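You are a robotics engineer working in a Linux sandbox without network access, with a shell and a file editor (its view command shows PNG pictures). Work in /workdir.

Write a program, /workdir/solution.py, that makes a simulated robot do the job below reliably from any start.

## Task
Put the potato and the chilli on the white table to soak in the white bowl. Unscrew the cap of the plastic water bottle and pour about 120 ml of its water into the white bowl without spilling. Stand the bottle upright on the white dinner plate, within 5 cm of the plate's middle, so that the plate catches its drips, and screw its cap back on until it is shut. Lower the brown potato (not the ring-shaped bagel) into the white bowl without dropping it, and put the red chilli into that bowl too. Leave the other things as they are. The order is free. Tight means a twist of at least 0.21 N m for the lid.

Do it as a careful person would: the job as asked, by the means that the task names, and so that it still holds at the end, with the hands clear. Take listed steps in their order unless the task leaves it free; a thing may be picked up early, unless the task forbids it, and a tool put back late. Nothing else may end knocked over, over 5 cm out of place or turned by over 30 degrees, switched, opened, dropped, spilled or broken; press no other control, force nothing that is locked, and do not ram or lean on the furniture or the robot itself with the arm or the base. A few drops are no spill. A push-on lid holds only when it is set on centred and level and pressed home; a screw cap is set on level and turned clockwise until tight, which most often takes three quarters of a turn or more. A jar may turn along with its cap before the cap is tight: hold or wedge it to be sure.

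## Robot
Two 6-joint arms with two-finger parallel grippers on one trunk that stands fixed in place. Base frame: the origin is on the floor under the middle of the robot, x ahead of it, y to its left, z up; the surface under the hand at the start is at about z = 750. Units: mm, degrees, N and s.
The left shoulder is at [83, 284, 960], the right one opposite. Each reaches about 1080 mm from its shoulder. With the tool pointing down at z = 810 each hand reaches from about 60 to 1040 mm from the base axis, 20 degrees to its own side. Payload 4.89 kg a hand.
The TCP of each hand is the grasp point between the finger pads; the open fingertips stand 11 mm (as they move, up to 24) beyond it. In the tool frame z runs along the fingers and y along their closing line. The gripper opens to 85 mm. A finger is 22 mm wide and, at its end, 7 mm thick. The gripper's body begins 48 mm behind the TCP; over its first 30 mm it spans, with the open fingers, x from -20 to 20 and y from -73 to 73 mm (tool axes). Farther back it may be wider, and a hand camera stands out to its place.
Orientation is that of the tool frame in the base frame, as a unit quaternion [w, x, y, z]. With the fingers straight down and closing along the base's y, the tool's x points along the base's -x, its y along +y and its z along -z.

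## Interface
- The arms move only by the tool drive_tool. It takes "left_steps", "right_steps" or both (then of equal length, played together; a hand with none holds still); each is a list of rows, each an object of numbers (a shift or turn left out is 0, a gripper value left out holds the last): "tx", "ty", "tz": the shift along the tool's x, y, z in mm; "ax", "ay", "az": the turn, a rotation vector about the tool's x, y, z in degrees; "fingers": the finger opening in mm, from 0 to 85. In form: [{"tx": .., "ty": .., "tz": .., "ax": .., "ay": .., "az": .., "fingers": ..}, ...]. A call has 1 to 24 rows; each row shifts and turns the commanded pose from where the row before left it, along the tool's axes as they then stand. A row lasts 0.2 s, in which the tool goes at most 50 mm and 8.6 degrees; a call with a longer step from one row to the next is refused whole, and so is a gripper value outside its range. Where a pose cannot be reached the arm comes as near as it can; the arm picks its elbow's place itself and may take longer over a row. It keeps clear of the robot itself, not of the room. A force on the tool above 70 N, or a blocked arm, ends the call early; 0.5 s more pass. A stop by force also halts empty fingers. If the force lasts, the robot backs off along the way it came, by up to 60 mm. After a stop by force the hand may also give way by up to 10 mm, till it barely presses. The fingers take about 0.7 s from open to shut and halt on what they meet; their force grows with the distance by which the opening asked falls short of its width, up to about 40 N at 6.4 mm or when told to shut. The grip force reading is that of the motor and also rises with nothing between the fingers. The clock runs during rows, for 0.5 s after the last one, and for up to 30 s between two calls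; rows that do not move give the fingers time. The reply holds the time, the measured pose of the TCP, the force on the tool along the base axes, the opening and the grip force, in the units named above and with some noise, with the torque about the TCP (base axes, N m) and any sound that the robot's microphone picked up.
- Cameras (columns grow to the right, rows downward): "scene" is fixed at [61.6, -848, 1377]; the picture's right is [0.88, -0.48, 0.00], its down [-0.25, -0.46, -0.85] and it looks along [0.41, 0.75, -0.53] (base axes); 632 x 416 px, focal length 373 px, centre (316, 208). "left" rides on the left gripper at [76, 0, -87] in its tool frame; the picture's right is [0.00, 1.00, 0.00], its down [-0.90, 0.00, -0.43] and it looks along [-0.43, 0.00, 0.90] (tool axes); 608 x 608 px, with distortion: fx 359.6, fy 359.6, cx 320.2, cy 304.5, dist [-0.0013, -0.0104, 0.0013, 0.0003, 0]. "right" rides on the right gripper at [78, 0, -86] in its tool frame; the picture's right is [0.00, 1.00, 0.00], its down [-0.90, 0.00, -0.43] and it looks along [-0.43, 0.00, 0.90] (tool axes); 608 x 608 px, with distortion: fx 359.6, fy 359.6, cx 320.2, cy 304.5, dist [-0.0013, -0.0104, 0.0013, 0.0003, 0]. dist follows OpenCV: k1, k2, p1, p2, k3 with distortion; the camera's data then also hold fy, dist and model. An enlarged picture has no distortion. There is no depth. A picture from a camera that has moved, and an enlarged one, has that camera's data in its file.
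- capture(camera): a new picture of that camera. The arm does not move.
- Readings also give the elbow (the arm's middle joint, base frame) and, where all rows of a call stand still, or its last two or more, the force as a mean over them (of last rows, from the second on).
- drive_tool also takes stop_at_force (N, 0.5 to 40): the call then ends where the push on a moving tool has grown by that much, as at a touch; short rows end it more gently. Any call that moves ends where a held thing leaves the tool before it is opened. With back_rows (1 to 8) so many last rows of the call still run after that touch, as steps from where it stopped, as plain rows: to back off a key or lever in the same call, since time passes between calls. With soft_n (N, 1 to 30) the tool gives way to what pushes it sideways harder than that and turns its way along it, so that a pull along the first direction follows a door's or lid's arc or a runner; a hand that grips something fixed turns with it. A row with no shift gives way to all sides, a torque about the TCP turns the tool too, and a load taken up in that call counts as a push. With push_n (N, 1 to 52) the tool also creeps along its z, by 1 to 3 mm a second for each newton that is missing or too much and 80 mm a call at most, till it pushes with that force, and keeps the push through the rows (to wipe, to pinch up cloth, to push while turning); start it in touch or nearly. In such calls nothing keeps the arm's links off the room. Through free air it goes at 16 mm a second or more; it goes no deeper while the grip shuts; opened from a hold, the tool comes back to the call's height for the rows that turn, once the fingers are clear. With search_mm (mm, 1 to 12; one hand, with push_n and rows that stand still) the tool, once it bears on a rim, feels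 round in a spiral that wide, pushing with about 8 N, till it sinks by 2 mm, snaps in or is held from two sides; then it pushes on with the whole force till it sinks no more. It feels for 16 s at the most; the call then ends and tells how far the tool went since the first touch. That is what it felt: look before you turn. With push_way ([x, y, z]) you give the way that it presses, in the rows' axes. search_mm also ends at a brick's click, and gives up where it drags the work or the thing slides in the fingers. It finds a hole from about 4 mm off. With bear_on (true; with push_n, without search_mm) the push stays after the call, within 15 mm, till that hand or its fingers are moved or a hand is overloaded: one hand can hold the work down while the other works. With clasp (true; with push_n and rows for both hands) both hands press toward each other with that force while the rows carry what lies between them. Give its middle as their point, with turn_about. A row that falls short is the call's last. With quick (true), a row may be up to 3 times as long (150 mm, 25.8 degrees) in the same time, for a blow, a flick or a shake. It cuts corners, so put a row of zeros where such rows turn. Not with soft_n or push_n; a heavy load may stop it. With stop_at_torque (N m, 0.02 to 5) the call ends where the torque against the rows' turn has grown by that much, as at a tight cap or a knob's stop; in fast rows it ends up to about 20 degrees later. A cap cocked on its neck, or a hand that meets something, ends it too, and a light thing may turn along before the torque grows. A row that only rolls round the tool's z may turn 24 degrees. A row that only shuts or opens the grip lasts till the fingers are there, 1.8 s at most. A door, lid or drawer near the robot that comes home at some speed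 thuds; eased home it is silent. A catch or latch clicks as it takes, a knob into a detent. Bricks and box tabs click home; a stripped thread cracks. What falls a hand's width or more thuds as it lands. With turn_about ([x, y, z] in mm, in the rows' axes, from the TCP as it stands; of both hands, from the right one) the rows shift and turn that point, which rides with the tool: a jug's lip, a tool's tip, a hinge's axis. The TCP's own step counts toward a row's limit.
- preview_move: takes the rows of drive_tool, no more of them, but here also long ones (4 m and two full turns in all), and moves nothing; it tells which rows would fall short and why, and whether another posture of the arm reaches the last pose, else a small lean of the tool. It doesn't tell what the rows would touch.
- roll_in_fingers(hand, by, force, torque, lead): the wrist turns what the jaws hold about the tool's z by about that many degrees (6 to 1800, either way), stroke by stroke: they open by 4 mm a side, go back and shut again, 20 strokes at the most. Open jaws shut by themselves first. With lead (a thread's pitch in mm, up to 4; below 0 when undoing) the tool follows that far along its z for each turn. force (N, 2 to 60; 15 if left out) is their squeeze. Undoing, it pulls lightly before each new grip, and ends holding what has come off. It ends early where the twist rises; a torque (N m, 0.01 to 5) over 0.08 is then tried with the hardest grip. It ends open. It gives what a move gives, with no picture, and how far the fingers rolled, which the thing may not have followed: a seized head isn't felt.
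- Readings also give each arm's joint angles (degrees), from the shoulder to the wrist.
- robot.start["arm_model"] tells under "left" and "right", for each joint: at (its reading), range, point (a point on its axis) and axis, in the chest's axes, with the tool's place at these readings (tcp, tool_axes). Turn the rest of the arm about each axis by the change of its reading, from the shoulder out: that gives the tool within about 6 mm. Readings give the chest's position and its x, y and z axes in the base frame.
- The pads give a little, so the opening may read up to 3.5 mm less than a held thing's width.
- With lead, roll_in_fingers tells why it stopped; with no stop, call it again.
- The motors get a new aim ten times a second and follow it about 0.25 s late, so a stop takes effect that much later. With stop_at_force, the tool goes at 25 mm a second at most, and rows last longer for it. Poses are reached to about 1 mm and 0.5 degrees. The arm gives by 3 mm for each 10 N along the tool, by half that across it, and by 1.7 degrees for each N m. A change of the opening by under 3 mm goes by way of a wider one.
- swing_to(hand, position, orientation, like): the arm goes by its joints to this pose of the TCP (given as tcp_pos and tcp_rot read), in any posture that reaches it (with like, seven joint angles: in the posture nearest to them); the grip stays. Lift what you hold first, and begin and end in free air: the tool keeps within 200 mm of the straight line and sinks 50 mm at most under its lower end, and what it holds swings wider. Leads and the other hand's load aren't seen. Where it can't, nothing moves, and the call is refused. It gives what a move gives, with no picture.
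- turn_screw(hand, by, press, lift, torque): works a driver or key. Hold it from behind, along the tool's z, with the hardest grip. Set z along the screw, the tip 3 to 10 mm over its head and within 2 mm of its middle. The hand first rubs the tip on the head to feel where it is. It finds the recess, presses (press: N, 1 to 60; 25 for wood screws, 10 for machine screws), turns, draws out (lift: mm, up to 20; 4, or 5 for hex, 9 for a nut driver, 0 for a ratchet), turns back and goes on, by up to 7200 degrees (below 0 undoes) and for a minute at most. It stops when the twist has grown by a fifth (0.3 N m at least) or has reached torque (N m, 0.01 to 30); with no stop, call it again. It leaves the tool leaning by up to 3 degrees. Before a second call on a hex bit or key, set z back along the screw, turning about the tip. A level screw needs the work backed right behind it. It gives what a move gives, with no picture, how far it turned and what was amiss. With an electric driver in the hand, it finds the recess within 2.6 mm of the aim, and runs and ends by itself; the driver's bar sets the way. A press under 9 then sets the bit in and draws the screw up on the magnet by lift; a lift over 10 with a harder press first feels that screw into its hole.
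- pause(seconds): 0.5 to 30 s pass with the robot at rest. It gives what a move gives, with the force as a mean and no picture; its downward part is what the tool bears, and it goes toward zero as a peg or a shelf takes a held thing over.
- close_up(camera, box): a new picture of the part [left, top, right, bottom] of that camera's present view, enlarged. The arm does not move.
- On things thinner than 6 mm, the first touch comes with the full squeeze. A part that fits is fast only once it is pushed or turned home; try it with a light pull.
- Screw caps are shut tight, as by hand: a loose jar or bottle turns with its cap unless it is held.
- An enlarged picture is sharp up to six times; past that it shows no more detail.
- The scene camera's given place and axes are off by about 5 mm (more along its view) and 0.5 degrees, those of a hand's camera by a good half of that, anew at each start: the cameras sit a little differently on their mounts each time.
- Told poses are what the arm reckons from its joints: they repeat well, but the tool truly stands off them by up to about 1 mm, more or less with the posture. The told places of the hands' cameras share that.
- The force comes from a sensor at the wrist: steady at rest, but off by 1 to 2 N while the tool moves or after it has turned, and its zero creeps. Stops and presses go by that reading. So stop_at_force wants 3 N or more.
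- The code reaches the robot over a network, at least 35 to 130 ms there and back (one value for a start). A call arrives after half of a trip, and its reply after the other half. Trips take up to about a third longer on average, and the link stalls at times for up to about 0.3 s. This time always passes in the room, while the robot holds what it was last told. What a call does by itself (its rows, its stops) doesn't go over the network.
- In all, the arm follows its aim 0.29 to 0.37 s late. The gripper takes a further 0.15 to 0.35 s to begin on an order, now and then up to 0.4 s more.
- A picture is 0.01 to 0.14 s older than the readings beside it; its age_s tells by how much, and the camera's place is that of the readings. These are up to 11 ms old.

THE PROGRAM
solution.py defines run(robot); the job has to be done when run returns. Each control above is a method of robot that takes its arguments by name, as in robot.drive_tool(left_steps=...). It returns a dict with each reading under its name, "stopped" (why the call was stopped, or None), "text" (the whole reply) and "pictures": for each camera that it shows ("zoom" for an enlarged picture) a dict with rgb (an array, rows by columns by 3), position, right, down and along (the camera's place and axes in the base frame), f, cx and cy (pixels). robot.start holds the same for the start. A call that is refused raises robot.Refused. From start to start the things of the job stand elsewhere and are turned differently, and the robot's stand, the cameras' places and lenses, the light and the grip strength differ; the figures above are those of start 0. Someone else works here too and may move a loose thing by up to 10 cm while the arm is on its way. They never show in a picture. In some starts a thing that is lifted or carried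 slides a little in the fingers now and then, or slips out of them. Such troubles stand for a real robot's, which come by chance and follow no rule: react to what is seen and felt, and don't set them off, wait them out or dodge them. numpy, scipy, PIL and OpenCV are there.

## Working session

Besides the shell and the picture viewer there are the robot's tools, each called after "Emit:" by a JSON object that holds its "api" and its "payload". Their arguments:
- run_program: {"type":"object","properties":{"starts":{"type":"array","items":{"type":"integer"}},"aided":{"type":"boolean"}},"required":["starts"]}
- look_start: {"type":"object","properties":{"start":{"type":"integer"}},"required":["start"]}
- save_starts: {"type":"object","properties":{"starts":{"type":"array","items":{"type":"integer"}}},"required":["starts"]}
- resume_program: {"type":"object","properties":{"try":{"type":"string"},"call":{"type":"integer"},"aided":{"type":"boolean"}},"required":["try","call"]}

Start 0 reads:
clock: 0.0
left_tcp_pos: [572.5, 372.6, 1197.8]
left_tcp_rot: [0.0, -0.001, 1.0, 0.0]
left_ft_force: [0.0, 0.0, 0.0]
left_moment: [0.0, 0.0, 0.0]
left_grip_width: 85.3
left_finger_force: 0.1
left_joint angles: [-9.8, 1.2, 0.0, 80.8, 82.0, 90.0, -9.7]
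left_elbow: [70.0, 415.1, 1384.9]
right_tcp_pos: [543.3, -138.7, 1166.7]
right_tcp_rot: [0.0, 0.0, 1.0, 0.0]
right_ft_force: [0.0, 0.0, 0.0]
right_moment: [0.0, 0.0, 0.0]
right_grip_width: 85.3
right_finger_force: 0.0
right_joint angles: [16.3, 7.0, 0.0, 79.1, 86.1, 90.0, 16.3]
right_elbow: [108.1, -399.0, 1382.0]
chest position: [-0.0, 0.1, 959.9]
chest axes: [[1.0, 0.0, 0.0], [0.0, 1.0, 0.0], [0.0, 0.0, 1.0]]
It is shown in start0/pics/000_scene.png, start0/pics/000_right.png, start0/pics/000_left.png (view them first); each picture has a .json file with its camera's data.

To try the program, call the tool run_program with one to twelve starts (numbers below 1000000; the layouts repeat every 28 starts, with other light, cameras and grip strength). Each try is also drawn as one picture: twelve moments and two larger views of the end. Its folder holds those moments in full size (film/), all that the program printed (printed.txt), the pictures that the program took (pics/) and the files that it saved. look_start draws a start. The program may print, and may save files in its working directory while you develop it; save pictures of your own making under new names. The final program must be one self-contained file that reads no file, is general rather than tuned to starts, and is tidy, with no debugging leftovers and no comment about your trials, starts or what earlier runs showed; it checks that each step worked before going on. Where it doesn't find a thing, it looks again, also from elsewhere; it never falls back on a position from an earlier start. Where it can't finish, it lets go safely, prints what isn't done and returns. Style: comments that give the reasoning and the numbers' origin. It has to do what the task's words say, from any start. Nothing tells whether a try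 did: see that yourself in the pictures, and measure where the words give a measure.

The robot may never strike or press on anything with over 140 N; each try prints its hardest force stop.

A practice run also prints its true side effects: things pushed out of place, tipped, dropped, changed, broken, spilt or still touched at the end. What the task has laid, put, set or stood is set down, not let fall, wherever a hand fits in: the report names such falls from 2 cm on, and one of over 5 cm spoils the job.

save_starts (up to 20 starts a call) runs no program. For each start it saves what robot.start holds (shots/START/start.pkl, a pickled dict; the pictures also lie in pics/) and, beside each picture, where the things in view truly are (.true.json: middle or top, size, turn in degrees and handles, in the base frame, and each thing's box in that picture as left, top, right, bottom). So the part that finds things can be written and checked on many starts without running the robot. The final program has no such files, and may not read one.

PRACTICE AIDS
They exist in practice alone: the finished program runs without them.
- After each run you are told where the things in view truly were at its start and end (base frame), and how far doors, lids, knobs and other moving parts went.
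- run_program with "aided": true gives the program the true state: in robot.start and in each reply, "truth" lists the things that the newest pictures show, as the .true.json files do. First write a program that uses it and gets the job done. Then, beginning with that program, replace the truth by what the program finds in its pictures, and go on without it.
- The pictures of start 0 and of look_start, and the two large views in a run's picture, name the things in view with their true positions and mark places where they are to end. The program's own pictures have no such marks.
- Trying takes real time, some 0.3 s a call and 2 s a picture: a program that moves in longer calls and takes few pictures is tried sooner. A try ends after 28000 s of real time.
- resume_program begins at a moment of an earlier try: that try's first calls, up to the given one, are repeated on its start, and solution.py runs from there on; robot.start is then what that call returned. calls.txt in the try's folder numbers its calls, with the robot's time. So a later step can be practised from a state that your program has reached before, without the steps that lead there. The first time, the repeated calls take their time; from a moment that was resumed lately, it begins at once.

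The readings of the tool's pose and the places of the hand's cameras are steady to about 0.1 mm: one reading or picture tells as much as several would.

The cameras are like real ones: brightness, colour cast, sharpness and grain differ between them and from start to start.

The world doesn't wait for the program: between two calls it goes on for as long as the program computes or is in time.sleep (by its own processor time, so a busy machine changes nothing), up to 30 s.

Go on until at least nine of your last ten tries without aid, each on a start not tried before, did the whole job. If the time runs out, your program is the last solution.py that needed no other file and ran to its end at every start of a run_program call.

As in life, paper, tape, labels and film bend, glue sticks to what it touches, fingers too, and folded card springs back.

```bash
cd /workdir; ls -laR . | head -50; cat start0/pics/*.json; nproc; free -g; python3 -c "import cv2,scipy,numpy;print(cv2.__version__,scipy.__version__,numpy.__version__)"; pip list 2>/dev/null
```

```text
.:
total 16
drwxr-xr-x  4 agent agent 4096 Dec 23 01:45 .
drwxr-xr-x 22 root  root  4096 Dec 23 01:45 ..
drwxr-xr-x  2 agent agent 4096 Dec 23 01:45 pics
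drwxr-xr-x  3 agent agent 4096 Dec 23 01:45 start0

./pics:
total 8
drwxr-xr-x 2 agent agent 4096 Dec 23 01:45 .
drwxr-xr-x 4 agent agent 4096 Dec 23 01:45 ..

./start0:
total 12
drwxr-xr-x 3 agent agent 4096 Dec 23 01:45 .
drwxr-xr-x 4 agent agent 4096 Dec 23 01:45 ..
drwxr-xr-x 2 agent agent 4096 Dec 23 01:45 pics

./start0/pics:
total 1384
drwxr-xr-x 2 agent agent   4096 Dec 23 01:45 .
drwxr-xr-x 3 agent agent   4096 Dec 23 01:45 ..
-rw-r--r-- 1 agent agent    272 Jan  1  1970 000_left.json
-rw-r--r-- 1 agent agent 488035 Jan  1  1970 000_left.png
-rw-r--r-- 1 agent agent    272 Jan  1  1970 000_right.json
-rw-r--r-- 1 agent agent 540109 Jan  1  1970 000_right.png
-rw-r--r-- 1 agent agent    194 Jan  1  1970 000_scene.json
-rw-r--r-- 1 agent agent 361161 Jan  1  1970 000_scene.png
{"position": [496.5, 372.3, 1285.4], "right": [-0.0028, 1.0, 0.0012], "down": [0.9025, 0.0019, 0.4308], "along": [0.4308, 0.0022, -0.9025], "f": 359.6, "cx": 320.2, "cy": 304.5, "fy": 359.6, "dist": [-0.0013, -0.0104, 0.0013, 0.0003, 0], "model": "radial", "age_s": 0.093}{"position": [464.8, -138.2, 1251.7], "right": [-0.0015, 1.0, 0.0009], "down": [0.9026, 0.001, 0.4305], "along": [0.4305, 0.0014, -0.9026], "f": 359.6, "cx": 320.2, "cy": 304.5, "fy": 359.6, "dist": [-0.0013, -0.0104, 0.0013, 0.0003, 0], "model": "radial", "age_s": 0.098}{"position": [61.6, -848.0, 1377.0], "right": [0.8773, -0.48, 0.0], "down": [-0.2534, -0.4631, -0.8493], "along": [0.4076, 0.7451, -0.5279], "f": 373.0, "cx": 316.0, "cy": 208.0, "age_s": 0.096}2
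               total        used        free      shared  buff/cache   available
Mem:               3           0           3           0           0           3
Swap:              0           0           0
4.12.0 1.16.1 2.3.5
```

View /workdir/start0/pics/000_scene.png

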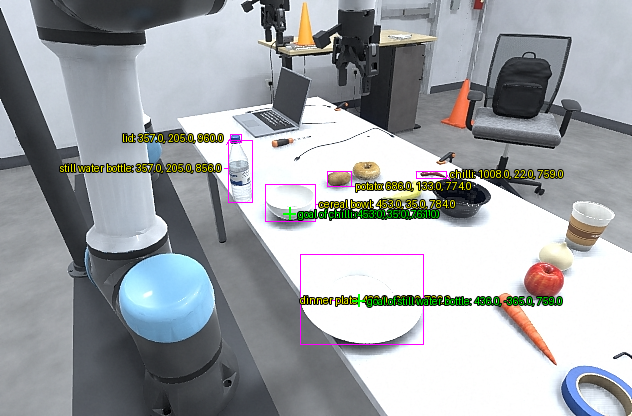

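View /workdir/start0/pics/000_right.png

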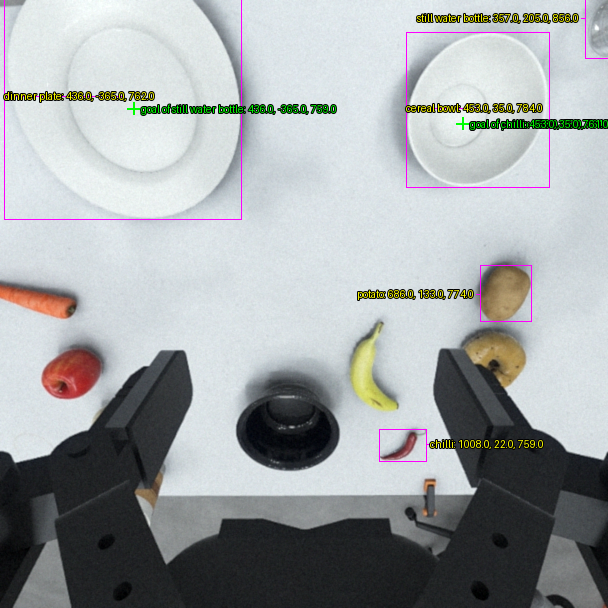

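View /workdir/start0/pics/000_left.png

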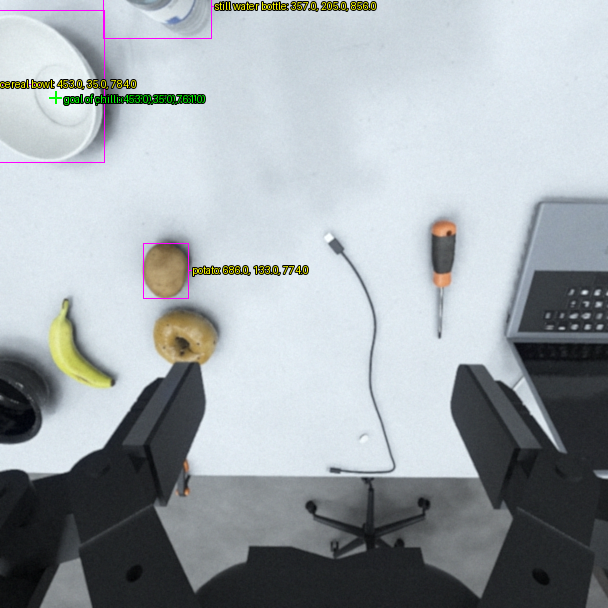

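Emit:
{"api": "save_starts", "payload": {"starts": [0,1,2,3,4,5,6,7,8,9,10,11,12,13,14,15,16,17,18,19]}}

```text
shots/0: start.pkl, pics/000_scene.true.json, pics/000_right.true.json, pics/000_left.true.json
shots/1: start.pkl, pics/000_scene.true.json, pics/000_right.true.json, pics/000_left.true.json
shots/2: start.pkl, pics/000_scene.true.json, pics/000_right.true.json, pics/000_left.true.json
shots/3: start.pkl, pics/000_scene.true.json, pics/000_right.true.json, pics/000_left.true.json
shots/4: start.pkl, pics/000_scene.true.json, pics/000_right.true.json, pics/000_left.true.json
shots/5: start.pkl, pics/000_scene.true.json, pics/000_right.true.json, pics/000_left.true.json
shots/6: start.pkl, pics/000_scene.true.json, pics/000_right.true.json, pics/000_left.true.json
shots/7: start.pkl, pics/000_scene.true.json, pics/000_right.true.json, pics/000_left.true.json
shots/8: start.pkl, pics/000_scene.true.json, pics/000_right.true.json, pics/000_left.true.json
shots/9: start.pkl, pics/000_scene.true.json, pics/000_right.true.json, pics/000_left.true.json
shots/10: start.pkl, pics/000_scene.true.json, pics/000_right.true.json, pics/000_left.true.json
shots/11: start.pkl, pics/000_scene.true.json, pics/000_right.true.json, pics/000_left.true.json
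shots/12: start.pkl, pics/000_scene.true.json, pics/000_right.true.json, pics/000_left.true.json
shots/13: start.pkl, pics/000_scene.true.json, pics/000_right.true.json, pics/000_left.true.json
shots/14: start.pkl, pics/000_scene.true.json, pics/000_right.true.json, pics/000_left.true.json
shots/15: start.pkl, pics/000_scene.true.json, pics/000_right.true.json, pics/000_left.true.json
shots/16: start.pkl, pics/000_scene.true.json, pics/000_right.true.json, pics/000_left.true.json
shots/17: start.pkl, pics/000_scene.true.json, pics/000_right.true.json, pics/000_left.true.json
shots/18: start.pkl, pics/000_scene.true.json, pics/000_right.true.json, pics/000_left.true.json
shots/19: start.pkl, pics/000_scene.true.json, pics/000_right.true.json, pics/000_left.true.json
```

Emit:
{"api": "save_starts", "payload": {"starts": [20,21,22,23,24,25,26,27,28,29,30,31,32,33,34,35,36,37,38,39]}}

```text
shots/20: start.pkl, pics/000_scene.true.json, pics/000_right.true.json, pics/000_left.true.json
shots/21: start.pkl, pics/000_scene.true.json, pics/000_right.true.json, pics/000_left.true.json
shots/22: start.pkl, pics/000_scene.true.json, pics/000_right.true.json, pics/000_left.true.json
shots/23: start.pkl, pics/000_scene.true.json, pics/000_right.true.json, pics/000_left.true.json
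shots/24: start.pkl, pics/000_scene.true.json, pics/000_right.true.json, pics/000_left.true.json
shots/25: start.pkl, pics/000_scene.true.json, pics/000_right.true.json, pics/000_left.true.json
shots/26: start.pkl, pics/000_scene.true.json, pics/000_right.true.json, pics/000_left.true.json
shots/27: start.pkl, pics/000_scene.true.json, pics/000_right.true.json, pics/000_left.true.json
shots/28: start.pkl, pics/000_scene.true.json, pics/000_right.true.json, pics/000_left.true.json
shots/29: start.pkl, pics/000_scene.true.json, pics/000_right.true.json, pics/000_left.true.json
shots/30: start.pkl, pics/000_scene.true.json, pics/000_right.true.json, pics/000_left.true.json
shots/31: start.pkl, pics/000_scene.true.json, pics/000_right.true.json, pics/000_left.true.json
shots/32: start.pkl, pics/000_scene.true.json, pics/000_right.true.json, pics/000_left.true.json
shots/33: start.pkl, pics/000_scene.true.json, pics/000_right.true.json, pics/000_left.true.json
shots/34: start.pkl, pics/000_scene.true.json, pics/000_right.true.json, pics/000_left.true.json
shots/35: start.pkl, pics/000_scene.true.json, pics/000_right.true.json, pics/000_left.true.json
shots/36: start.pkl, pics/000_scene.true.json, pics/000_right.true.json, pics/000_left.true.json
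shots/37: start.pkl, pics/000_scene.true.json, pics/000_right.true.json, pics/000_left.true.json
shots/38: start.pkl, pics/000_scene.true.json, pics/000_right.true.json, pics/000_left.true.json
shots/39: start.pkl, pics/000_scene.true.json, pics/000_right.true.json, pics/000_left.true.json
```

```bash
cd /workdir; cat shots/0/pics/000_scene.true.json; echo; cat shots/0/pics/000_right.true.json; echo; python3 -c "
import pickle,pprint
d=pickle.load(open('shots/0/start.pkl','rb'))
for k,v in d.items():
    if k=='pictures':
        for c,p in v.items(): print(c,{a:(b if a!='rgb' else (b.shape,b.dtype)) for a,b in p.items()})
    else: print(k,end=': '); pprint.pprint(v,width=200)
"
```

```text
{"time_s": 0.0, "things": [{"name": "still water bottle", "centre": [357.0, 205.0, 856.0], "size": [64.0, 64.0, 213.0], "yaw": -78.0, "tilt": 0, "foot_top_z": [750.0, 963.0], "box": [228, 140, 252, 202]}, {"name": "cereal bowl", "centre": [453.0, 35.0, 784.0], "size": [150.0, 148.0, 68.0], "yaw": -34.0, "tilt": 0, "foot_top_z": [750.0, 818.0], "box": [265, 184, 315, 221]}, {"name": "dinner plate", "centre": [436.0, -365.0, 762.0], "size": [270.0, 266.0, 25.0], "yaw": 175.0, "tilt": 0, "foot_top_z": [750.0, 775.0], "box": [300, 254, 423, 344]}, {"name": "potato", "centre": [686.0, 133.0, 774.0], "size": [85.0, 61.0, 48.0], "yaw": 163.0, "tilt": 0, "foot_top_z": [750.0, 798.0], "box": [327, 171, 351, 186]}, {"name": "chilli", "centre": [1008.0, 22.0, 759.0], "size": [110.0, 37.0, 18.0], "yaw": 137.0, "tilt": 1, "foot_top_z": [749.0, 769.0], "box": [416, 171, 446, 178]}, {"name": "lid", "centre": [357.0, 205.0, 960.0], "size": [32.0, 32.0, 13.0], "yaw": -78.0, "tilt": 0, "foot_top_z": [953.0, 966.0], "box": [230, 134, 241, 142]}]}
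{"time_s": 0.0, "things": [{"name": "still water bottle", "centre": [357.0, 205.0, 856.0], "size": [64.0, 64.0, 213.0], "yaw": -78.0, "tilt": 0, "foot_top_z": [750.0, 963.0], "box": [585, -19, 646, 58]}, {"name": "cereal bowl", "centre": [453.0, 35.0, 784.0], "size": [150.0, 148.0, 68.0], "yaw": -34.0, "tilt": 0, "foot_top_z": [750.0, 818.0], "box": [406, 32, 549, 187]}, {"name": "dinner plate", "centre": [436.0, -365.0, 762.0], "size": [270.0, 266.0, 25.0], "yaw": 175.0, "tilt": 0, "foot_top_z": [750.0, 775.0], "box": [4, -24, 241, 219]}, {"name": "potato", "centre": [686.0, 133.0, 774.0], "size": [85.0, 61.0, 48.0], "yaw": 163.0, "tilt": 0, "foot_top_z": [750.0, 798.0], "box": [480, 265, 531, 321]}, {"name": "chilli", "centre": [1008.0, 22.0, 759.0], "size": [110.0, 37.0, 18.0], "yaw": 137.0, "tilt": 1, "foot_top_z": [749.0, 769.0], "box": [379, 429, 426, 461]}, {"name": "lid", "centre": [357.0, 205.0, 960.0], "size": [32.0, 32.0, 13.0], "yaw": -78.0, "tilt": 0, "foot_top_z": [953.0, 966.0]}]}
stopped: None
text: ('clock: 0.0\n'
 'left_tcp_pos: [572.5, 372.6, 1197.8]\n'
 'left_tcp_rot: [0.0, -0.001, 1.0, 0.0]\n'
 'left_ft_force: [0.0, 0.0, 0.0]\n'
 'left_moment: [0.0, 0.0, 0.0]\n'
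 'left_grip_width: 85.3\n'
 'left_finger_force: 0.1\n'
 'left_joint angles: [-9.8, 1.2, 0.0, 80.8, 82.0, 90.0, -9.7]\n'
 'left_elbow: [70.0, 415.1, 1384.9]\n'
 'right_tcp_pos: [543.3, -138.7, 1166.7]\n'
 'right_tcp_rot: [0.0, 0.0, 1.0, 0.0]\n'
 'right_ft_force: [0.0, 0.0, 0.0]\n'
 'right_moment: [0.0, 0.0, 0.0]\n'
 'right_grip_width: 85.3\n'
 'right_finger_force: 0.0\n'
 'right_joint angles: [16.3, 7.0, 0.0, 79.1, 86.1, 90.0, 16.3]\n'
 'right_elbow: [108.1, -399.0, 1382.0]\n'
 'chest position: [-0.0, 0.1, 959.9]\n'
 'chest axes: [[1.0, 0.0, 0.0], [0.0, 1.0, 0.0], [0.0, 0.0, 1.0]]')
clock: 0.0
left_tcp_pos: [572.5, 372.6, 1197.8]
left_tcp_rot: [0.0, -0.001, 1.0, 0.0]
left_ft_force: [0.0, 0.0, 0.0]
left_moment: [0.0, 0.0, 0.0]
left_grip_width: 85.3
left_finger_force: 0.1
left_joint angles: [-9.8, 1.2, 0.0, 80.8, 82.0, 90.0, -9.7]
left_elbow: [70.0, 415.1, 1384.9]
right_tcp_pos: [543.3, -138.7, 1166.7]
right_tcp_rot: [0.0, 0.0, 1.0, 0.0]
right_ft_force: [0.0, 0.0, 0.0]
right_moment: [0.0, 0.0, 0.0]
right_grip_width: 85.3
right_finger_force: 0.0
right_joint angles: [16.3, 7.0, 0.0, 79.1, 86.1, 90.0, 16.3]
right_elbow: [108.1, -399.0, 1382.0]
chest position: [-0.0, 0.1, 959.9]
chest axes: [[1.0, 0.0, 0.0], [0.0, 1.0, 0.0], [0.0, 0.0, 1.0]]
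scene {'position': array([  61.6, -848. , 1377. ]), 'right': array([ 0.8773, -0.48  ,  0.    ]), 'down': array([-0.2534, -0.4631, -0.8493]), 'along': array([ 0.4076,  0.7451, -0.5279]), 'f': 373.0, 'cx': 316.0, 'cy': 208.0, 'age_s': 0.096, 'rgb': ((416, 632, 3), dtype('uint8'))}
right {'position': array([ 464.8, -138.2, 1251.7]), 'right': array([-1.5e-03,  1.0e+00,  9.0e-04]), 'down': array([0.9026, 0.001 , 0.4305]), 'along': array([ 0.4305,  0.0014, -0.9026]), 'f': 359.6, 'cx': 320.2, 'cy': 304.5, 'fy': 359.6, 'dist': array([-0.0013, -0.0104,  0.0013,  0.0003,  0.    ]), 'model': 'radial', 'age_s': 0.098, 'rgb': ((608, 608, 3), dtype('uint8'))}
left {'position': array([ 496.5,  372.3, 1285.4]), 'right': array([-0.0028,  1.    ,  0.0012]), 'down': array([0.9025, 0.0019, 0.4308]), 'along': array([ 0.4308,  0.0022, -0.9025]), 'f': 359.6, 'cx': 320.2, 'cy': 304.5, 'fy': 359.6, 'dist': array([-0.0013, -0.0104,  0.0013,  0.0003,  0.    ]), 'model': 'radial', 'age_s': 0.093, 'rgb': ((608, 608, 3), dtype('uint8'))}
arm_model: {'left': {'at': [-9.8, 1.17, 0.0, 80.8, 81.99, 90.02, -9.74],
          'axis': [[0.0, 0.0, -1.0], [-0.1703, 0.9854, 0.0], [0.0, 0.0, 0.0], [-0.1703, 0.9854, 0.0], [0.1703, -0.9854, 0.0], [0.9854, 0.1703, 0.0002], [-0.0002, -0.0004, 1.0]],
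          'point': [[60.0, 420.0, 0.0], [83.5, 284.0, 0.0], [83.5, 284.0, 0.0], [69.8, 414.6, 424.9], [452.2, 480.7, 479.6], [473.9, 355.5, 479.6], [572.4, 372.6, 379.7]],
          'range': [[-170.0, 170.0], [-95.0, 112.0], [0.0, 0.0], [2.0, 164.0], [-66.0, 273.0], [-170.0, 170.0], [-175.0, 175.0]],
          'slides': [False, False, False, False, False, False, False],
          'tcp': [572.5, 372.7, 237.6],
          'tool_axes': [[-1.0, -0.0012, -0.0002], [-0.0012, 1.0, 0.0004], [0.0002, 0.0004, -1.0]]},
 'right': {'at': [16.34, 6.99, 0.0, 79.08, 86.08, 90.0, 16.34],
           'axis': [[0.0, 0.0, 1.0], [-0.2813, 0.9596, 0.0], [0.0, 0.0, 0.0], [-0.2813, 0.9596, 0.0], [0.2813, -0.9596, 0.0], [-0.9596, -0.2813, -0.0001], [0.0001, 0.0, -1.0]],
           'point': [[60.0, -420.0, 0.0], [21.2, -287.6, 0.0], [21.2, -287.6, 0.0], [107.7, -398.7, 421.8], [483.0, -288.7, 448.7], [447.2, -166.9, 448.7], [543.2, -138.7, 348.7]],
           'range': [[-170.0, 170.0], [-95.0, 112.0], [0.0, 0.0], [2.0, 164.0], [-66.0, 273.0], [-170.0, 170.0], [-175.0, 175.0]],
           'slides': [False, False, False, False, False, False, False],
           'tcp': [543.2, -138.7, 206.6],
           'tool_axes': [[-1.0, 0.0002, -0.0001], [0.0002, 1.0, 0.0], [0.0001, 0.0, -1.0]]}}
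```

```bash
cd /workdir; mkdir -p dev view; cat > dev/common.py <<'E'
import json,pickle,numpy as np,cv2,glob,os
def truth(s):
    T={}
    for c in ('scene','left','right'):
        for t in json.load(open(f'/workdir/shots/{s}/pics/000_{c}.true.json'))['things']:
            e=T.setdefault(t['name'],dict(t)); e['box_'+c]=t.get('box')
    return T
def start(s): return pickle.load(open(f'/workdir/shots/{s}/start.pkl','rb'))
def save(n,im): cv2.imwrite('/workdir/view/'+n,im[...,::-1] if im.ndim==3 else im)
def sheet(ims,cols):
    h=max(i.shape[0] for i in ims); w=max(i.shape[1] for i in ims)
    rows=(len(ims)+cols-1)//cols
    o=np.zeros((rows*h,cols*w,3),np.uint8)
    for k,i in enumerate(ims):
        if i.ndim==2: i=np.dstack([i]*3)
        o[k//cols*h:k//cols*h+i.shape[0],k%cols*w:k%cols*w+i.shape[1]]=i
    return o
E
cd dev; python3 -c "
from common import *
for s in range(40):
    T=truth(s); d=start(s)
    print(s,'L',d['left_tcp_pos'],'R',d['right_tcp_pos'],'cam',d['pictures']['scene']['position'],d['pictures']['scene']['f'],d['pictures']['scene']['rgb'].shape,d['pictures']['left']['f'],d['pictures']['left']['rgb'].shape,d['chest position'])
    for n,t in T.items(): print('    ',n,t['centre'],t['size'],t['yaw'],t['foot_top_z'])
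"
```

```text
0 L [572.5, 372.6, 1197.8] R [543.3, -138.7, 1166.7] cam [  61.6 -848.  1377. ] 373.0 (416, 632, 3) 359.6 (608, 608, 3) [-0.0, 0.1, 959.9]
     still water bottle [357.0, 205.0, 856.0] [64.0, 64.0, 213.0] -78.0 [750.0, 963.0]
     cereal bowl [453.0, 35.0, 784.0] [150.0, 148.0, 68.0] -34.0 [750.0, 818.0]
     dinner plate [436.0, -365.0, 762.0] [270.0, 266.0, 25.0] 175.0 [750.0, 775.0]
     potato [686.0, 133.0, 774.0] [85.0, 61.0, 48.0] 163.0 [750.0, 798.0]
     chilli [1008.0, 22.0, 759.0] [110.0, 37.0, 18.0] 137.0 [749.0, 769.0]
     lid [357.0, 205.0, 960.0] [32.0, 32.0, 13.0] -78.0 [953.0, 966.0]
1 L [507.4, 238.6, 1198.4] R [537.0, -160.0, 1181.4] cam [-237.1 2059.2 1310.6] 571.5 (416, 632, 3) 359.6 (608, 608, 3) [0.1, -0.0, 960.1]
     still water bottle [238.0, 243.0, 856.0] [64.0, 64.0, 213.0] -106.0 [750.0, 963.0]
     cereal bowl [281.0, -67.0, 784.0] [150.0, 148.0, 68.0] -141.0 [750.0, 818.0]
     dinner plate [339.0, -336.0, 762.0] [270.0, 266.0, 25.0] 176.0 [750.0, 775.0]
     potato [699.0, 202.0, 774.0] [85.0, 61.0, 48.0] -143.0 [750.0, 798.0]
     chilli [862.0, 26.0, 759.0] [110.0, 37.0, 18.0] 174.0 [749.0, 769.0]
     lid [238.0, 243.0, 960.0] [32.0, 32.0, 13.0] -107.0 [953.0, 966.0]Traceback (most recent call last):
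  File "<string>", line 6, in <module>
    for n,t in T.items(): print('    ',n,t['centre'],t['size'],t['yaw'],t['foot_top_z'])
                                                     ~^^^^^^^^
KeyError: 'size'
```

```bash
cd /workdir/dev; cat ../shots/1/pics/000_scene.true.json; echo; python3 -c "
from common import *
for s in range(40):
    T=truth(s); d=start(s)
    print(s,'L',d['left_tcp_pos'],'R',d['right_tcp_pos'],'cam',d['pictures']['scene']['position'],d['pictures']['scene']['f'],d['pictures']['scene']['rgb'].shape,d['pictures']['left']['f'],d['pictures']['left']['rgb'].shape)
    print('    ',' | '.join(f\"{n.split()[-1]} {[int(x) for x in t['centre']]} {t['yaw']:.0f}\" for n,t in T.items() if 'size' in t), [n for n,t in T.items() if 'size' not in t], {tuple(t['size']) for t in T.values() if 'size' in t}-{tuple(t['size']) for t in truth(0).values()})
"
python3 -c "
from common import *
for k in range(0,28,6):
    ims=[]
    for s in range(k,k+6):
        im=start(s)['pictures']['scene']['rgb'].copy(); cv2.putText(im,str(s),(5,25),0,1,(255,0,0),2); ims.append(im)
    save(f'scene{k}.png',sheet(ims,2))
"
```

```text
{"time_s": 0.0, "things": [{"name": "still water bottle", "centre": [238.0, 243.0, 856.0], "size": [64.0, 64.0, 213.0], "yaw": -106.0, "tilt": 0, "foot_top_z": [750.0, 963.0], "box": [341, 224, 361, 285]}, {"name": "cereal bowl", "centre": [281.0, -67.0, 784.0], "size": [150.0, 148.0, 68.0], "yaw": -141.0, "tilt": 0, "foot_top_z": [750.0, 818.0], "box": [341, 239, 375, 263]}, {"name": "dinner plate", "centre": [339.0, -336.0, 762.0], "size": [270.0, 266.0, 25.0], "yaw": 176.0, "tilt": 0, "foot_top_z": [750.0, 775.0], "box": [331, 233, 375, 244]}, {"name": "potato", "centre": [699.0, 202.0, 774.0], "size": [85.0, 61.0, 48.0], "yaw": -143.0, "tilt": 0, "foot_top_z":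 [750.0, 798.0], "box": [221, 255, 244, 270]}, {"name": "chilli", "centre": [862.0, 26.0, 759.0], "size": [110.0, 37.0, 18.0], "yaw": 174.0, "tilt": 1, "foot_top_z": [749.0, 769.0], "box": [205, 250, 228, 255]}, {"name": "lid", "centre": [238.0, 243.0, 960.0], "size": [32.0, 32.0, 13.0], "yaw": -107.0, "tilt": 0, "foot_top_z": [953.0, 966.0], "box": [346, 219, 356, 225]}, {"name": "banana", "centre": [695.0, -108.0, 766.0], "corners": [[756.0, -52.0, 768.0], [596.0, -98.0, 766.0], [637.0, -128.0, 764.0], [757.0, -90.0, 763.0]], "top_z": 785.0, "box": [247, 242, 289, 251]}]}
0 L [572.5, 372.6, 1197.8] R [543.3, -138.7, 1166.7] cam [  61.6 -848.  1377. ] 373.0 (416, 632, 3) 359.6 (608, 608, 3)
     bottle [357, 205, 856] -78 | bowl [453, 35, 784] -34 | plate [436, -365, 762] 175 | potato [686, 133, 774] 163 | chilli [1008, 22, 759] 137 | lid [357, 205, 960] -78 [] set()
1 L [507.4, 238.6, 1198.4] R [537.0, -160.0, 1181.4] cam [-237.1 2059.2 1310.6] 571.5 (416, 632, 3) 359.6 (608, 608, 3)
     bottle [238, 243, 856] -106 | bowl [281, -67, 784] -141 | plate [339, -336, 762] 176 | potato [699, 202, 774] -143 | chilli [862, 26, 759] 174 | lid [238, 243, 960] -107 ['banana'] set()
2 L [566.2, 344.1, 1117.4] R [542.9, -138.0, 1107.0] cam [ 404.1  949.5 1186.1] 549.8 (416, 632, 3) 359.6 (608, 608, 3)
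     bottle [798, 138, 856] 46 | bowl [599, 111, 784] -58 | plate [638, -271, 762] -74 | potato [949, 385, 774] -172 | chilli [735, 263, 759] 165 | lid [798, 138, 960] 46 | plug [746, 438, 753] -140 [] {(36.0, 15.0, 7.0)}
3 L [493.6, 335.4, 1190.9] R [553.0, -93.2, 1105.9] cam [ 1134.7 -1036.9  1411.6] 571.5 (416, 632, 3) 359.6 (608, 608, 3)
     bottle [271, 245, 856] 65 | bowl [407, 56, 784] -10 | plate [353, -229, 762] -4 | potato [511, 268, 774] -60 | chilli [791, 175, 759] 180 | lid [271, 245, 960] 65 | bowl [769, -142, 785] 0 | plug [496, 438, 753] -140 ['banana'] {(36.0, 15.0, 7.0), (171.0, 171.0, 70.0)}
4 L [508.4, 236.1, 1180.8] R [554.6, -211.6, 1141.2] cam [  49.7 -765.8 1371. ] 385.0 (416, 632, 3) 359.6 (608, 608, 3)
     bottle [550, 79, 856] -89 | bowl [711, -59, 784] -113 | plate [603, -368, 762] 19 | potato [605, 237, 774] -13 | chilli [947, 12, 759] -2 | lid [550, 79, 960] -89 [] set()
5 L [469.7, 400.7, 1162.7] R [464.3, -99.6, 1178.8] cam [ -22.   808.3 1252.3] 571.5 (416, 632, 3) 359.6 (608, 608, 3)
     bottle [282, 244, 856] -135 | bowl [481, 98, 784] 83 | plate [376, -226, 762] 79 | potato [634, 261, 774] 101 | chilli [874, 164, 759] -57 | lid [282, 244, 960] -135 | plug [546, 388, 753] -140 | screwdriver [610, 560, 765] 8 [] {(204.0, 34.0, 31.0), (36.0, 15.0, 7.0)}
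6 L [530.3, 561.5, 1144.3] R [474.2, -19.1, 1132.1] cam [  994.2 -1275.6  1337.4] 571.5 (416, 632, 3) 359.6 (608, 608, 3)
     bottle [482, 413, 856] -44 | bowl [492, 256, 784] 68 | plate [555, -259, 762] 135 | potato [848, 337, 774] -40 | chilli [1013, 185, 759] 22 | lid [482, 413, 960] -44 | plug [696, 438, 753] -140 | screwdriver [760, 610, 765] 8 [] {(204.0, 34.0, 31.0), (36.0, 15.0, 7.0)}
7 L [653.9, 445.3, 1098.5] R [536.8, -161.6, 1166.9] cam [1022.9 -852.4 1168.1] 509.2 (416, 632, 3) 359.6 (608, 608, 3)
     bottle [642, 369, 856] 126 | bowl [691, -30, 784] 0 | plate [721, -279, 762] 10 | potato [832, 241, 774] -110 | chilli [891, -10, 759] -163 | lid [642, 369, 960] 126 | plug [796, 338, 753] -140 | screwdriver [860, 510, 765] 8 [] {(204.0, 34.0, 31.0), (36.0, 15.0, 7.0)}
8 L [524.8, 275.8, 1182.6] R [592.2, -189.7, 1141.1] cam [ 899.  -870.  1326.3] 448.8 (416, 632, 3) 359.6 (608, 608, 3)
     bottle [329, 15, 856] 122 | bowl [594, 126, 784] -71 | plate [608, -351, 762] 180 | potato [464, 292, 774] 35 | chilli [946, -55, 759] 92 | lid [329, 15, 960] 122 | plug [596, 338, 753] -140 ['banana'] {(36.0, 15.0, 7.0)}
9 L [536.9, 163.4, 1184.6] R [619.2, -217.9, 1096.4] cam [-357.5 1513.6 1455.1] 571.5 (416, 632, 3) 359.6 (608, 608, 3)
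     bottle [735, -156, 856] -134 | bowl [810, 20, 784] 76 | plate [900, 297, 762] 90 | potato [919, -279, 774] -91 | chilli [419, 146, 759] -158 | lid [735, -156, 960] -134 | plug [754, -289, 753] 40 | screwdriver [690, -460, 765] -172 | bowl [481, 292, 785] 180 ['raisin bagel', 'long usb cable', 'banana'] {(204.0, 34.0, 31.0), (36.0, 15.0, 7.0), (171.0, 171.0, 70.0)}
10 L [591.1, 303.5, 1122.9] R [547.4, -119.3, 1149.2] cam [ 335.  1611.6 1463. ] 571.5 (416, 632, 3) 359.6 (608, 608, 3)
     bottle [501, 154, 856] -129 | bowl [754, 16, 784] 168 | plate [754, -248, 762] -171 | potato [1002, 249, 774] -106 | chilli [680, 155, 759] 160 | lid [501, 154, 960] -129 | plug [746, 388, 753] -140 [] {(36.0, 15.0, 7.0)}
11 L [560.2, 437.4, 1139.8] R [552.2, -95.6, 1128.0] cam [ 895.   973.2 1286.3] 461.2 (416, 632, 3) 359.6 (608, 608, 3)
     bottle [507, 191, 856] 137 | bowl [737, 148, 784] -80 | plate [755, -198, 762] 84 | potato [637, 463, 774] 128 | chilli [1048, 244, 759] -51 | lid [507, 191, 960] 137 | plug [746, 438, 753] -140 [] {(36.0, 15.0, 7.0)}
12 L [543.5, 406.9, 1100.3] R [547.5, -120.2, 1116.0] cam [ 169.2 -899.9 1153.6] 500.3 (416, 632, 3) 359.6 (608, 608, 3)
     bottle [429, 426, 856] -11 | bowl [635, -16, 784] 138 | plate [666, -296, 762] -87 | potato [627, 195, 774] 49 | chilli [960, 220, 759] 67 | lid [429, 426, 960] -11 | plug [696, 388, 753] -140 | screwdriver [760, 560, 765] 8 [] {(204.0, 34.0, 31.0), (36.0, 15.0, 7.0)}
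13 L [501.6, 249.9, 1117.1] R [543.1, -138.0, 1112.9] cam [ 137.1  784.4 1139.1] 533.2 (416, 632, 3) 359.6 (608, 608, 3)
     bottle [409, 242, 856] -104 | bowl [584, -79, 784] 3 | plate [470, -335, 762] -105 | potato [706, 275, 774] 100 | chilli [908, 114, 759] -12 | lid [409, 242, 960] -104 | plug [596, 338, 753] -140 ['banana'] {(36.0, 15.0, 7.0)}
14 L [644.4, 320.8, 1125.2] R [528.3, -186.7, 1166.1] cam [  61.9  623.2 1217.3] 566.0 (416, 632, 3) 359.6 (608, 608, 3)
     bottle [586, 6, 856] -92 | bowl [737, 4, 784] 59 | plate [644, -292, 762] 75 | potato [881, 264, 774] 107 | chilli [1024, 190, 759] -145 | lid [586, 6, 960] -92 | plug [746, 388, 753] -140 [] {(36.0, 15.0, 7.0)}
15 L [515.5, 220.5, 1137.8] R [494.1, -264.9, 1145.6] cam [ 200.5  773.3 1192.2] 449.1 (416, 632, 3) 359.6 (608, 608, 3)
     bottle [394, -76, 856] -155 | bowl [437, 99, 784] -124 | plate [581, -374, 762] 88 | potato [518, 328, 774] 171 | chilli [988, -54, 759] 34 | lid [394, -76, 960] -155 | plug [646, 288, 753] -140 [] {(36.0, 15.0, 7.0)}
16 L [543.0, 393.7, 1152.8] R [471.0, -56.3, 1156.0] cam [1220.4 -599.8 1312.2] 549.0 (416, 632, 3) 359.6 (608, 608, 3)
     bottle [590, 322, 856] -158 | bowl [510, 33, 784] 144 | plate [586, -285, 762] 140 | potato [741, 310, 774] 172 | chilli [725, 36, 759] 16 | lid [590, 322, 960] -158 | plug [696, 388, 753] -140 [] {(36.0, 15.0, 7.0)}
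17 L [495.8, 261.1, 1154.9] R [459.4, -118.0, 1189.9] cam [ 169.2 -861.4 1210.9] 472.8 (416, 632, 3) 359.6 (608, 608, 3)
     bottle [702, 302, 856] 2 | bowl [586, 107, 784] 120 | plate [793, -335, 762] 105 | potato [1043, 211, 774] 1 | chilli [827, 72, 759] 132 | lid [702, 302, 960] 2 [] set()
18 L [601.7, 458.2, 1135.2] R [466.7, -84.5, 1181.5] cam [1153.6 -736.7 1224.7] 546.4 (416, 632, 3) 359.6 (608, 608, 3)
     bottle [539, 395, 856] 73 | bowl [504, 35, 784] 156 | plate [642, -304, 762] -64 | potato [802, 207, 774] 176 | chilli [725, 93, 759] 124 | lid [539, 395, 960] 73 | plug [746, 388, 753] -140 | screwdriver [810, 560, 765] 8 [] {(204.0, 34.0, 31.0), (36.0, 15.0, 7.0)}
19 L [507.0, 324.6, 1101.4] R [464.4, -98.3, 1189.8] cam [1085.6 -803.5 1326.7] 558.0 (416, 632, 3) 359.6 (608, 608, 3)
     bottle [538, 303, 856] 117 | bowl [662, 61, 784] 90 | plate [562, -304, 762] -125 | potato [641, 405, 774] 113 | chilli [804, 138, 759] 118 | lid [538, 303, 960] 116 | plug [746, 388, 753] -140 [] {(36.0, 15.0, 7.0)}
20 L [567.2, 329.4, 1107.0] R [514.5, -221.9, 1194.2] cam [ -18.7 -832.6 1354.5] 376.4 (416, 632, 3) 359.6 (608, 608, 3)
     bottle [579, 137, 856] 59 | bowl [411, -8, 784] 42 | plate [495, -364, 762] -142 | potato [559, 323, 774] 124 | chilli [965, 4, 759] 7 | lid [579, 137, 960] 59 | plug [646, 288, 753] -140 | screwdriver [710, 460, 765] 8 [] {(204.0, 34.0, 31.0), (36.0, 15.0, 7.0)}
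21 L [639.2, 411.8, 1134.5] R [602.4, -142.3, 1102.6] cam [ 206.9 -877.3 1278.6] 402.0 (416, 632, 3) 359.6 (608, 608, 3)
     bottle [485, 236, 856] 139 | bowl [595, 29, 784] 92 | plate [619, -313, 762] 20 | potato [696, 300, 774] 4 | chilli [788, 188, 759] 153 | lid [485, 236, 960] 139 | plug [746, 388, 753] -140 | screwdriver [810, 560, 765] 8 [] {(204.0, 34.0, 31.0), (36.0, 15.0, 7.0)}
22 L [549.9, 348.5, 1183.9] R [461.0, -111.6, 1190.8] cam [ 239.3  875.1 1235. ] 498.4 (416, 632, 3) 359.6 (608, 608, 3)
     bottle [422, 164, 856] 159 | bowl [683, 30, 784] 3 | plate [517, -537, 762] 12 | potato [611, 372, 774] -146 | chilli [683, 161, 759] 167 | lid [422, 164, 960] 159 [] set()
23 L [655.0, 441.1, 1108.0] R [547.6, -121.3, 1104.7] cam [ 1114.4 -1109.   1369.3] 571.5 (416, 632, 3) 359.6 (608, 608, 3)
     bottle [794, 207, 856] -40 | bowl [542, 26, 784] 82 | plate [701, -315, 762] -1 | potato [582, 443, 774] 8 | chilli [799, 29, 759] -110 | lid [794, 207, 960] -40 | plug [746, 438, 753] -140 | screwdriver [810, 610, 765] 8 [] {(204.0, 34.0, 31.0), (36.0, 15.0, 7.0)}
24 L [576.9, 322.7, 1187.4] R [514.0, -222.7, 1115.9] cam [ 978.4  719.7 1271.8] 422.2 (416, 632, 3) 359.6 (608, 608, 3)
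     bottle [482, 33, 856] 99 | bowl [620, 49, 784] 80 | plate [691, -276, 762] -91 | potato [722, 286, 774] 22 | chilli [782, 146, 759] -1 | lid [482, 33, 960] 99 [] set()
25 L [598.9, 359.2, 1155.7] R [525.6, -195.8, 1200.9] cam [1416.8 -627.2 1254.2] 501.1 (416, 632, 3) 359.6 (608, 608, 3)
     bottle [540, 297, 856] 12 | bowl [616, 64, 784] -86 | plate [576, -445, 762] 5 | potato [833, 289, 774] 166 | chilli [756, -143, 759] -146 | lid [540, 297, 960] 12 | plug [746, 388, 753] -140 [] {(36.0, 15.0, 7.0)}
26 L [521.5, 334.8, 1097.3] R [467.0, -82.5, 1201.2] cam [ 1440.  -1051.4  1351.8] 571.5 (416, 632, 3) 359.6 (608, 608, 3)
     bottle [607, 275, 856] 120 | bowl [525, 13, 784] 48 | plate [647, -313, 762] -63 | potato [841, 292, 774] -160 | chilli [797, 150, 759] 171 | lid [607, 275, 960] 120 | plug [746, 388, 753] -140 [] {(36.0, 15.0, 7.0)}
27 L [509.8, 232.9, 1136.2] R [539.1, -153.2, 1122.2] cam [  69.4 1561.1 1368.1] 571.5 (416, 632, 3) 359.6 (608, 608, 3)
     bottle [580, 132, 856] -135 | bowl [347, -12, 784] -167 | plate [444, -297, 762] -88 | potato [717, 300, 774] 90 | chilli [887, 107, 759] 58 | lid [580, 132, 960] -135 | plug [546, 388, 753] -140 | bowl [819, -192, 785] 0 ['banana', 'raisin bagel'] {(36.0, 15.0, 7.0), (171.0, 171.0, 70.0)}
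28 L [505.0, 242.2, 1109.7] R [531.3, -179.2, 1149.9] cam [   8.7 -938.2 1328.5] 439.3 (416, 632, 3) 359.6 (608, 608, 3)
     bottle [357, 205, 856] -78 | bowl [453, 35, 784] -34 | plate [436, -365, 762] 175 | potato [686, 133, 774] 163 | chilli [1008, 22, 759] 137 | lid [357, 205, 960] -78 | plug [646, 388, 753] -140 [] {(36.0, 15.0, 7.0)}
29 L [537.3, 291.7, 1124.8] R [464.6, -95.4, 1173.5] cam [ -99.5 1568.8 1332.1] 571.5 (416, 632, 3) 359.6 (608, 608, 3)
     bottle [238, 243, 856] -106 | bowl [281, -67, 784] -141 | plate [339, -336, 762] 176 | potato [699, 202, 774] -143 | chilli [862, 26, 759] 174 | lid [238, 243, 960] -107 | plug [496, 338, 753] -140 | screwdriver [560, 510, 765] 8 ['raisin bagel'] {(204.0, 34.0, 31.0), (36.0, 15.0, 7.0)}
30 L [565.9, 305.3, 1151.0] R [458.5, -121.4, 1182.7] cam [1168.   778.6 1394.8] 388.1 (416, 632, 3) 359.6 (608, 608, 3)
     bottle [798, 138, 856] 46 | bowl [599, 111, 784] -58 | plate [638, -271, 762] -74 | potato [949, 385, 774] -172 | chilli [735, 263, 759] 165 | lid [798, 138, 960] 46 [] set()
31 L [480.9, 367.4, 1182.6] R [474.0, -8.0, 1097.2] cam [1342.7  250.2 1122.4] 455.3 (416, 632, 3) 359.6 (608, 608, 3)
     bottle [271, 245, 856] 65 | bowl [407, 56, 784] -10 | plate [353, -229, 762] -4 | potato [511, 268, 774] -60 | chilli [791, 175, 759] 180 | lid [271, 245, 960] 65 | plug [496, 438, 753] -140 ['banana', 'raisin bagel'] {(36.0, 15.0, 7.0)}
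32 L [520.9, 206.1, 1173.9] R [530.4, -276.0, 1151.1] cam [-140.7  820.4 1399.3] 571.5 (416, 632, 3) 359.6 (608, 608, 3)
     bottle [550, 79, 856] -89 | bowl [711, -59, 784] -113 | plate [603, -368, 762] 19 | potato [605, 237, 774] -13 | chilli [947, 12, 759] -2 | lid [550, 79, 960] -89 [] set()
33 L [474.5, 449.2, 1186.2] R [474.4, -8.7, 1120.6] cam [  14.5 1247.8 1268. ] 571.5 (416, 632, 3) 359.6 (608, 608, 3)
     bottle [282, 244, 856] -135 | bowl [481, 98, 784] 83 | plate [376, -226, 762] 79 | potato [634, 261, 774] 101 | chilli [874, 164, 759] -57 | lid [282, 244, 960] -135 | plug [546, 388, 753] -140 ['banana', 'raisin bagel'] {(36.0, 15.0, 7.0)}
34 L [532.8, 594.0, 1144.2] R [387.7, 16.4, 1181.4] cam [ 892.6 -970.5 1146.4] 538.4 (416, 632, 3) 359.6 (608, 608, 3)
     bottle [482, 413, 856] -44 | bowl [492, 256, 784] 68 | plate [555, -259, 762] 135 | potato [848, 337, 774] -40 | chilli [1013, 185, 759] 22 | lid [482, 413, 960] -44 | screwdriver [760, 610, 765] 8 [] {(204.0, 34.0, 31.0)}
35 L [491.4, 270.0, 1192.5] R [539.4, -152.2, 1102.8] cam [1542.   202.2 1240. ] 518.1 (416, 632, 3) 359.6 (608, 608, 3)
     bottle [642, 369, 856] 126 | bowl [691, -30, 784] 0 | plate [721, -279, 762] 10 | potato [832, 241, 774] -110 | chilli [891, -10, 759] -163 | lid [642, 369, 960] 126 [] set()
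36 L [522.7, 202.3, 1156.7] R [629.6, -218.7, 1097.8] cam [ 585.1 -987.8 1212.7] 449.8 (416, 632, 3) 359.6 (608, 608, 3)
     bottle [329, 15, 856] 122 | bowl [594, 126, 784] -71 | plate [608, -351, 762] 180 | potato [464, 292, 774] 35 | chilli [946, -55, 759] 92 | lid [329, 15, 960] 122 | bowl [869, -242, 785] 0 | plug [596, 338, 753] -140 ['banana'] {(36.0, 15.0, 7.0), (171.0, 171.0, 70.0)}
37 L [530.0, 184.9, 1188.2] R [501.0, -251.7, 1197.4] cam [ 180.5  948.  1365.7] 510.8 (416, 632, 3) 359.6 (608, 608, 3)
     bottle [735, -156, 856] -134 | bowl [810, 20, 784] 76 | plate [900, 297, 762] 90 | potato [919, -279, 774] -91 | chilli [419, 146, 759] -158 | lid [735, -156, 960] -134 | bowl [481, 292, 785] 180 ['banana'] {(171.0, 171.0, 70.0)}
38 L [487.9, 276.0, 1198.9] R [533.8, -170.8, 1118.7] cam [ 146.7  785.  1239. ] 538.7 (416, 632, 3) 359.6 (608, 608, 3)
     bottle [501, 154, 856] -129 | bowl [754, 16, 784] 168 | plate [754, -248, 762] -171 | potato [1002, 249, 774] -106 | chilli [680, 155, 759] 160 | lid [501, 154, 960] -129 [] set()
39 L [543.7, 495.8, 1114.4] R [472.9, -33.4, 1147.0] cam [ 969.6 -766.8 1331.7] 446.8 (416, 632, 3) 359.6 (608, 608, 3)
     bottle [507, 191, 856] 137 | bowl [737, 148, 784] -80 | plate [755, -198, 762] 84 | potato [637, 463, 774] 128 | chilli [1048, 244, 759] -51 | lid [507, 191, 960] 137 | plug [746, 438, 753] -140 | screwdriver [810, 610, 765] 8 [] {(204.0, 34.0, 31.0), (36.0, 15.0, 7.0)}
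```

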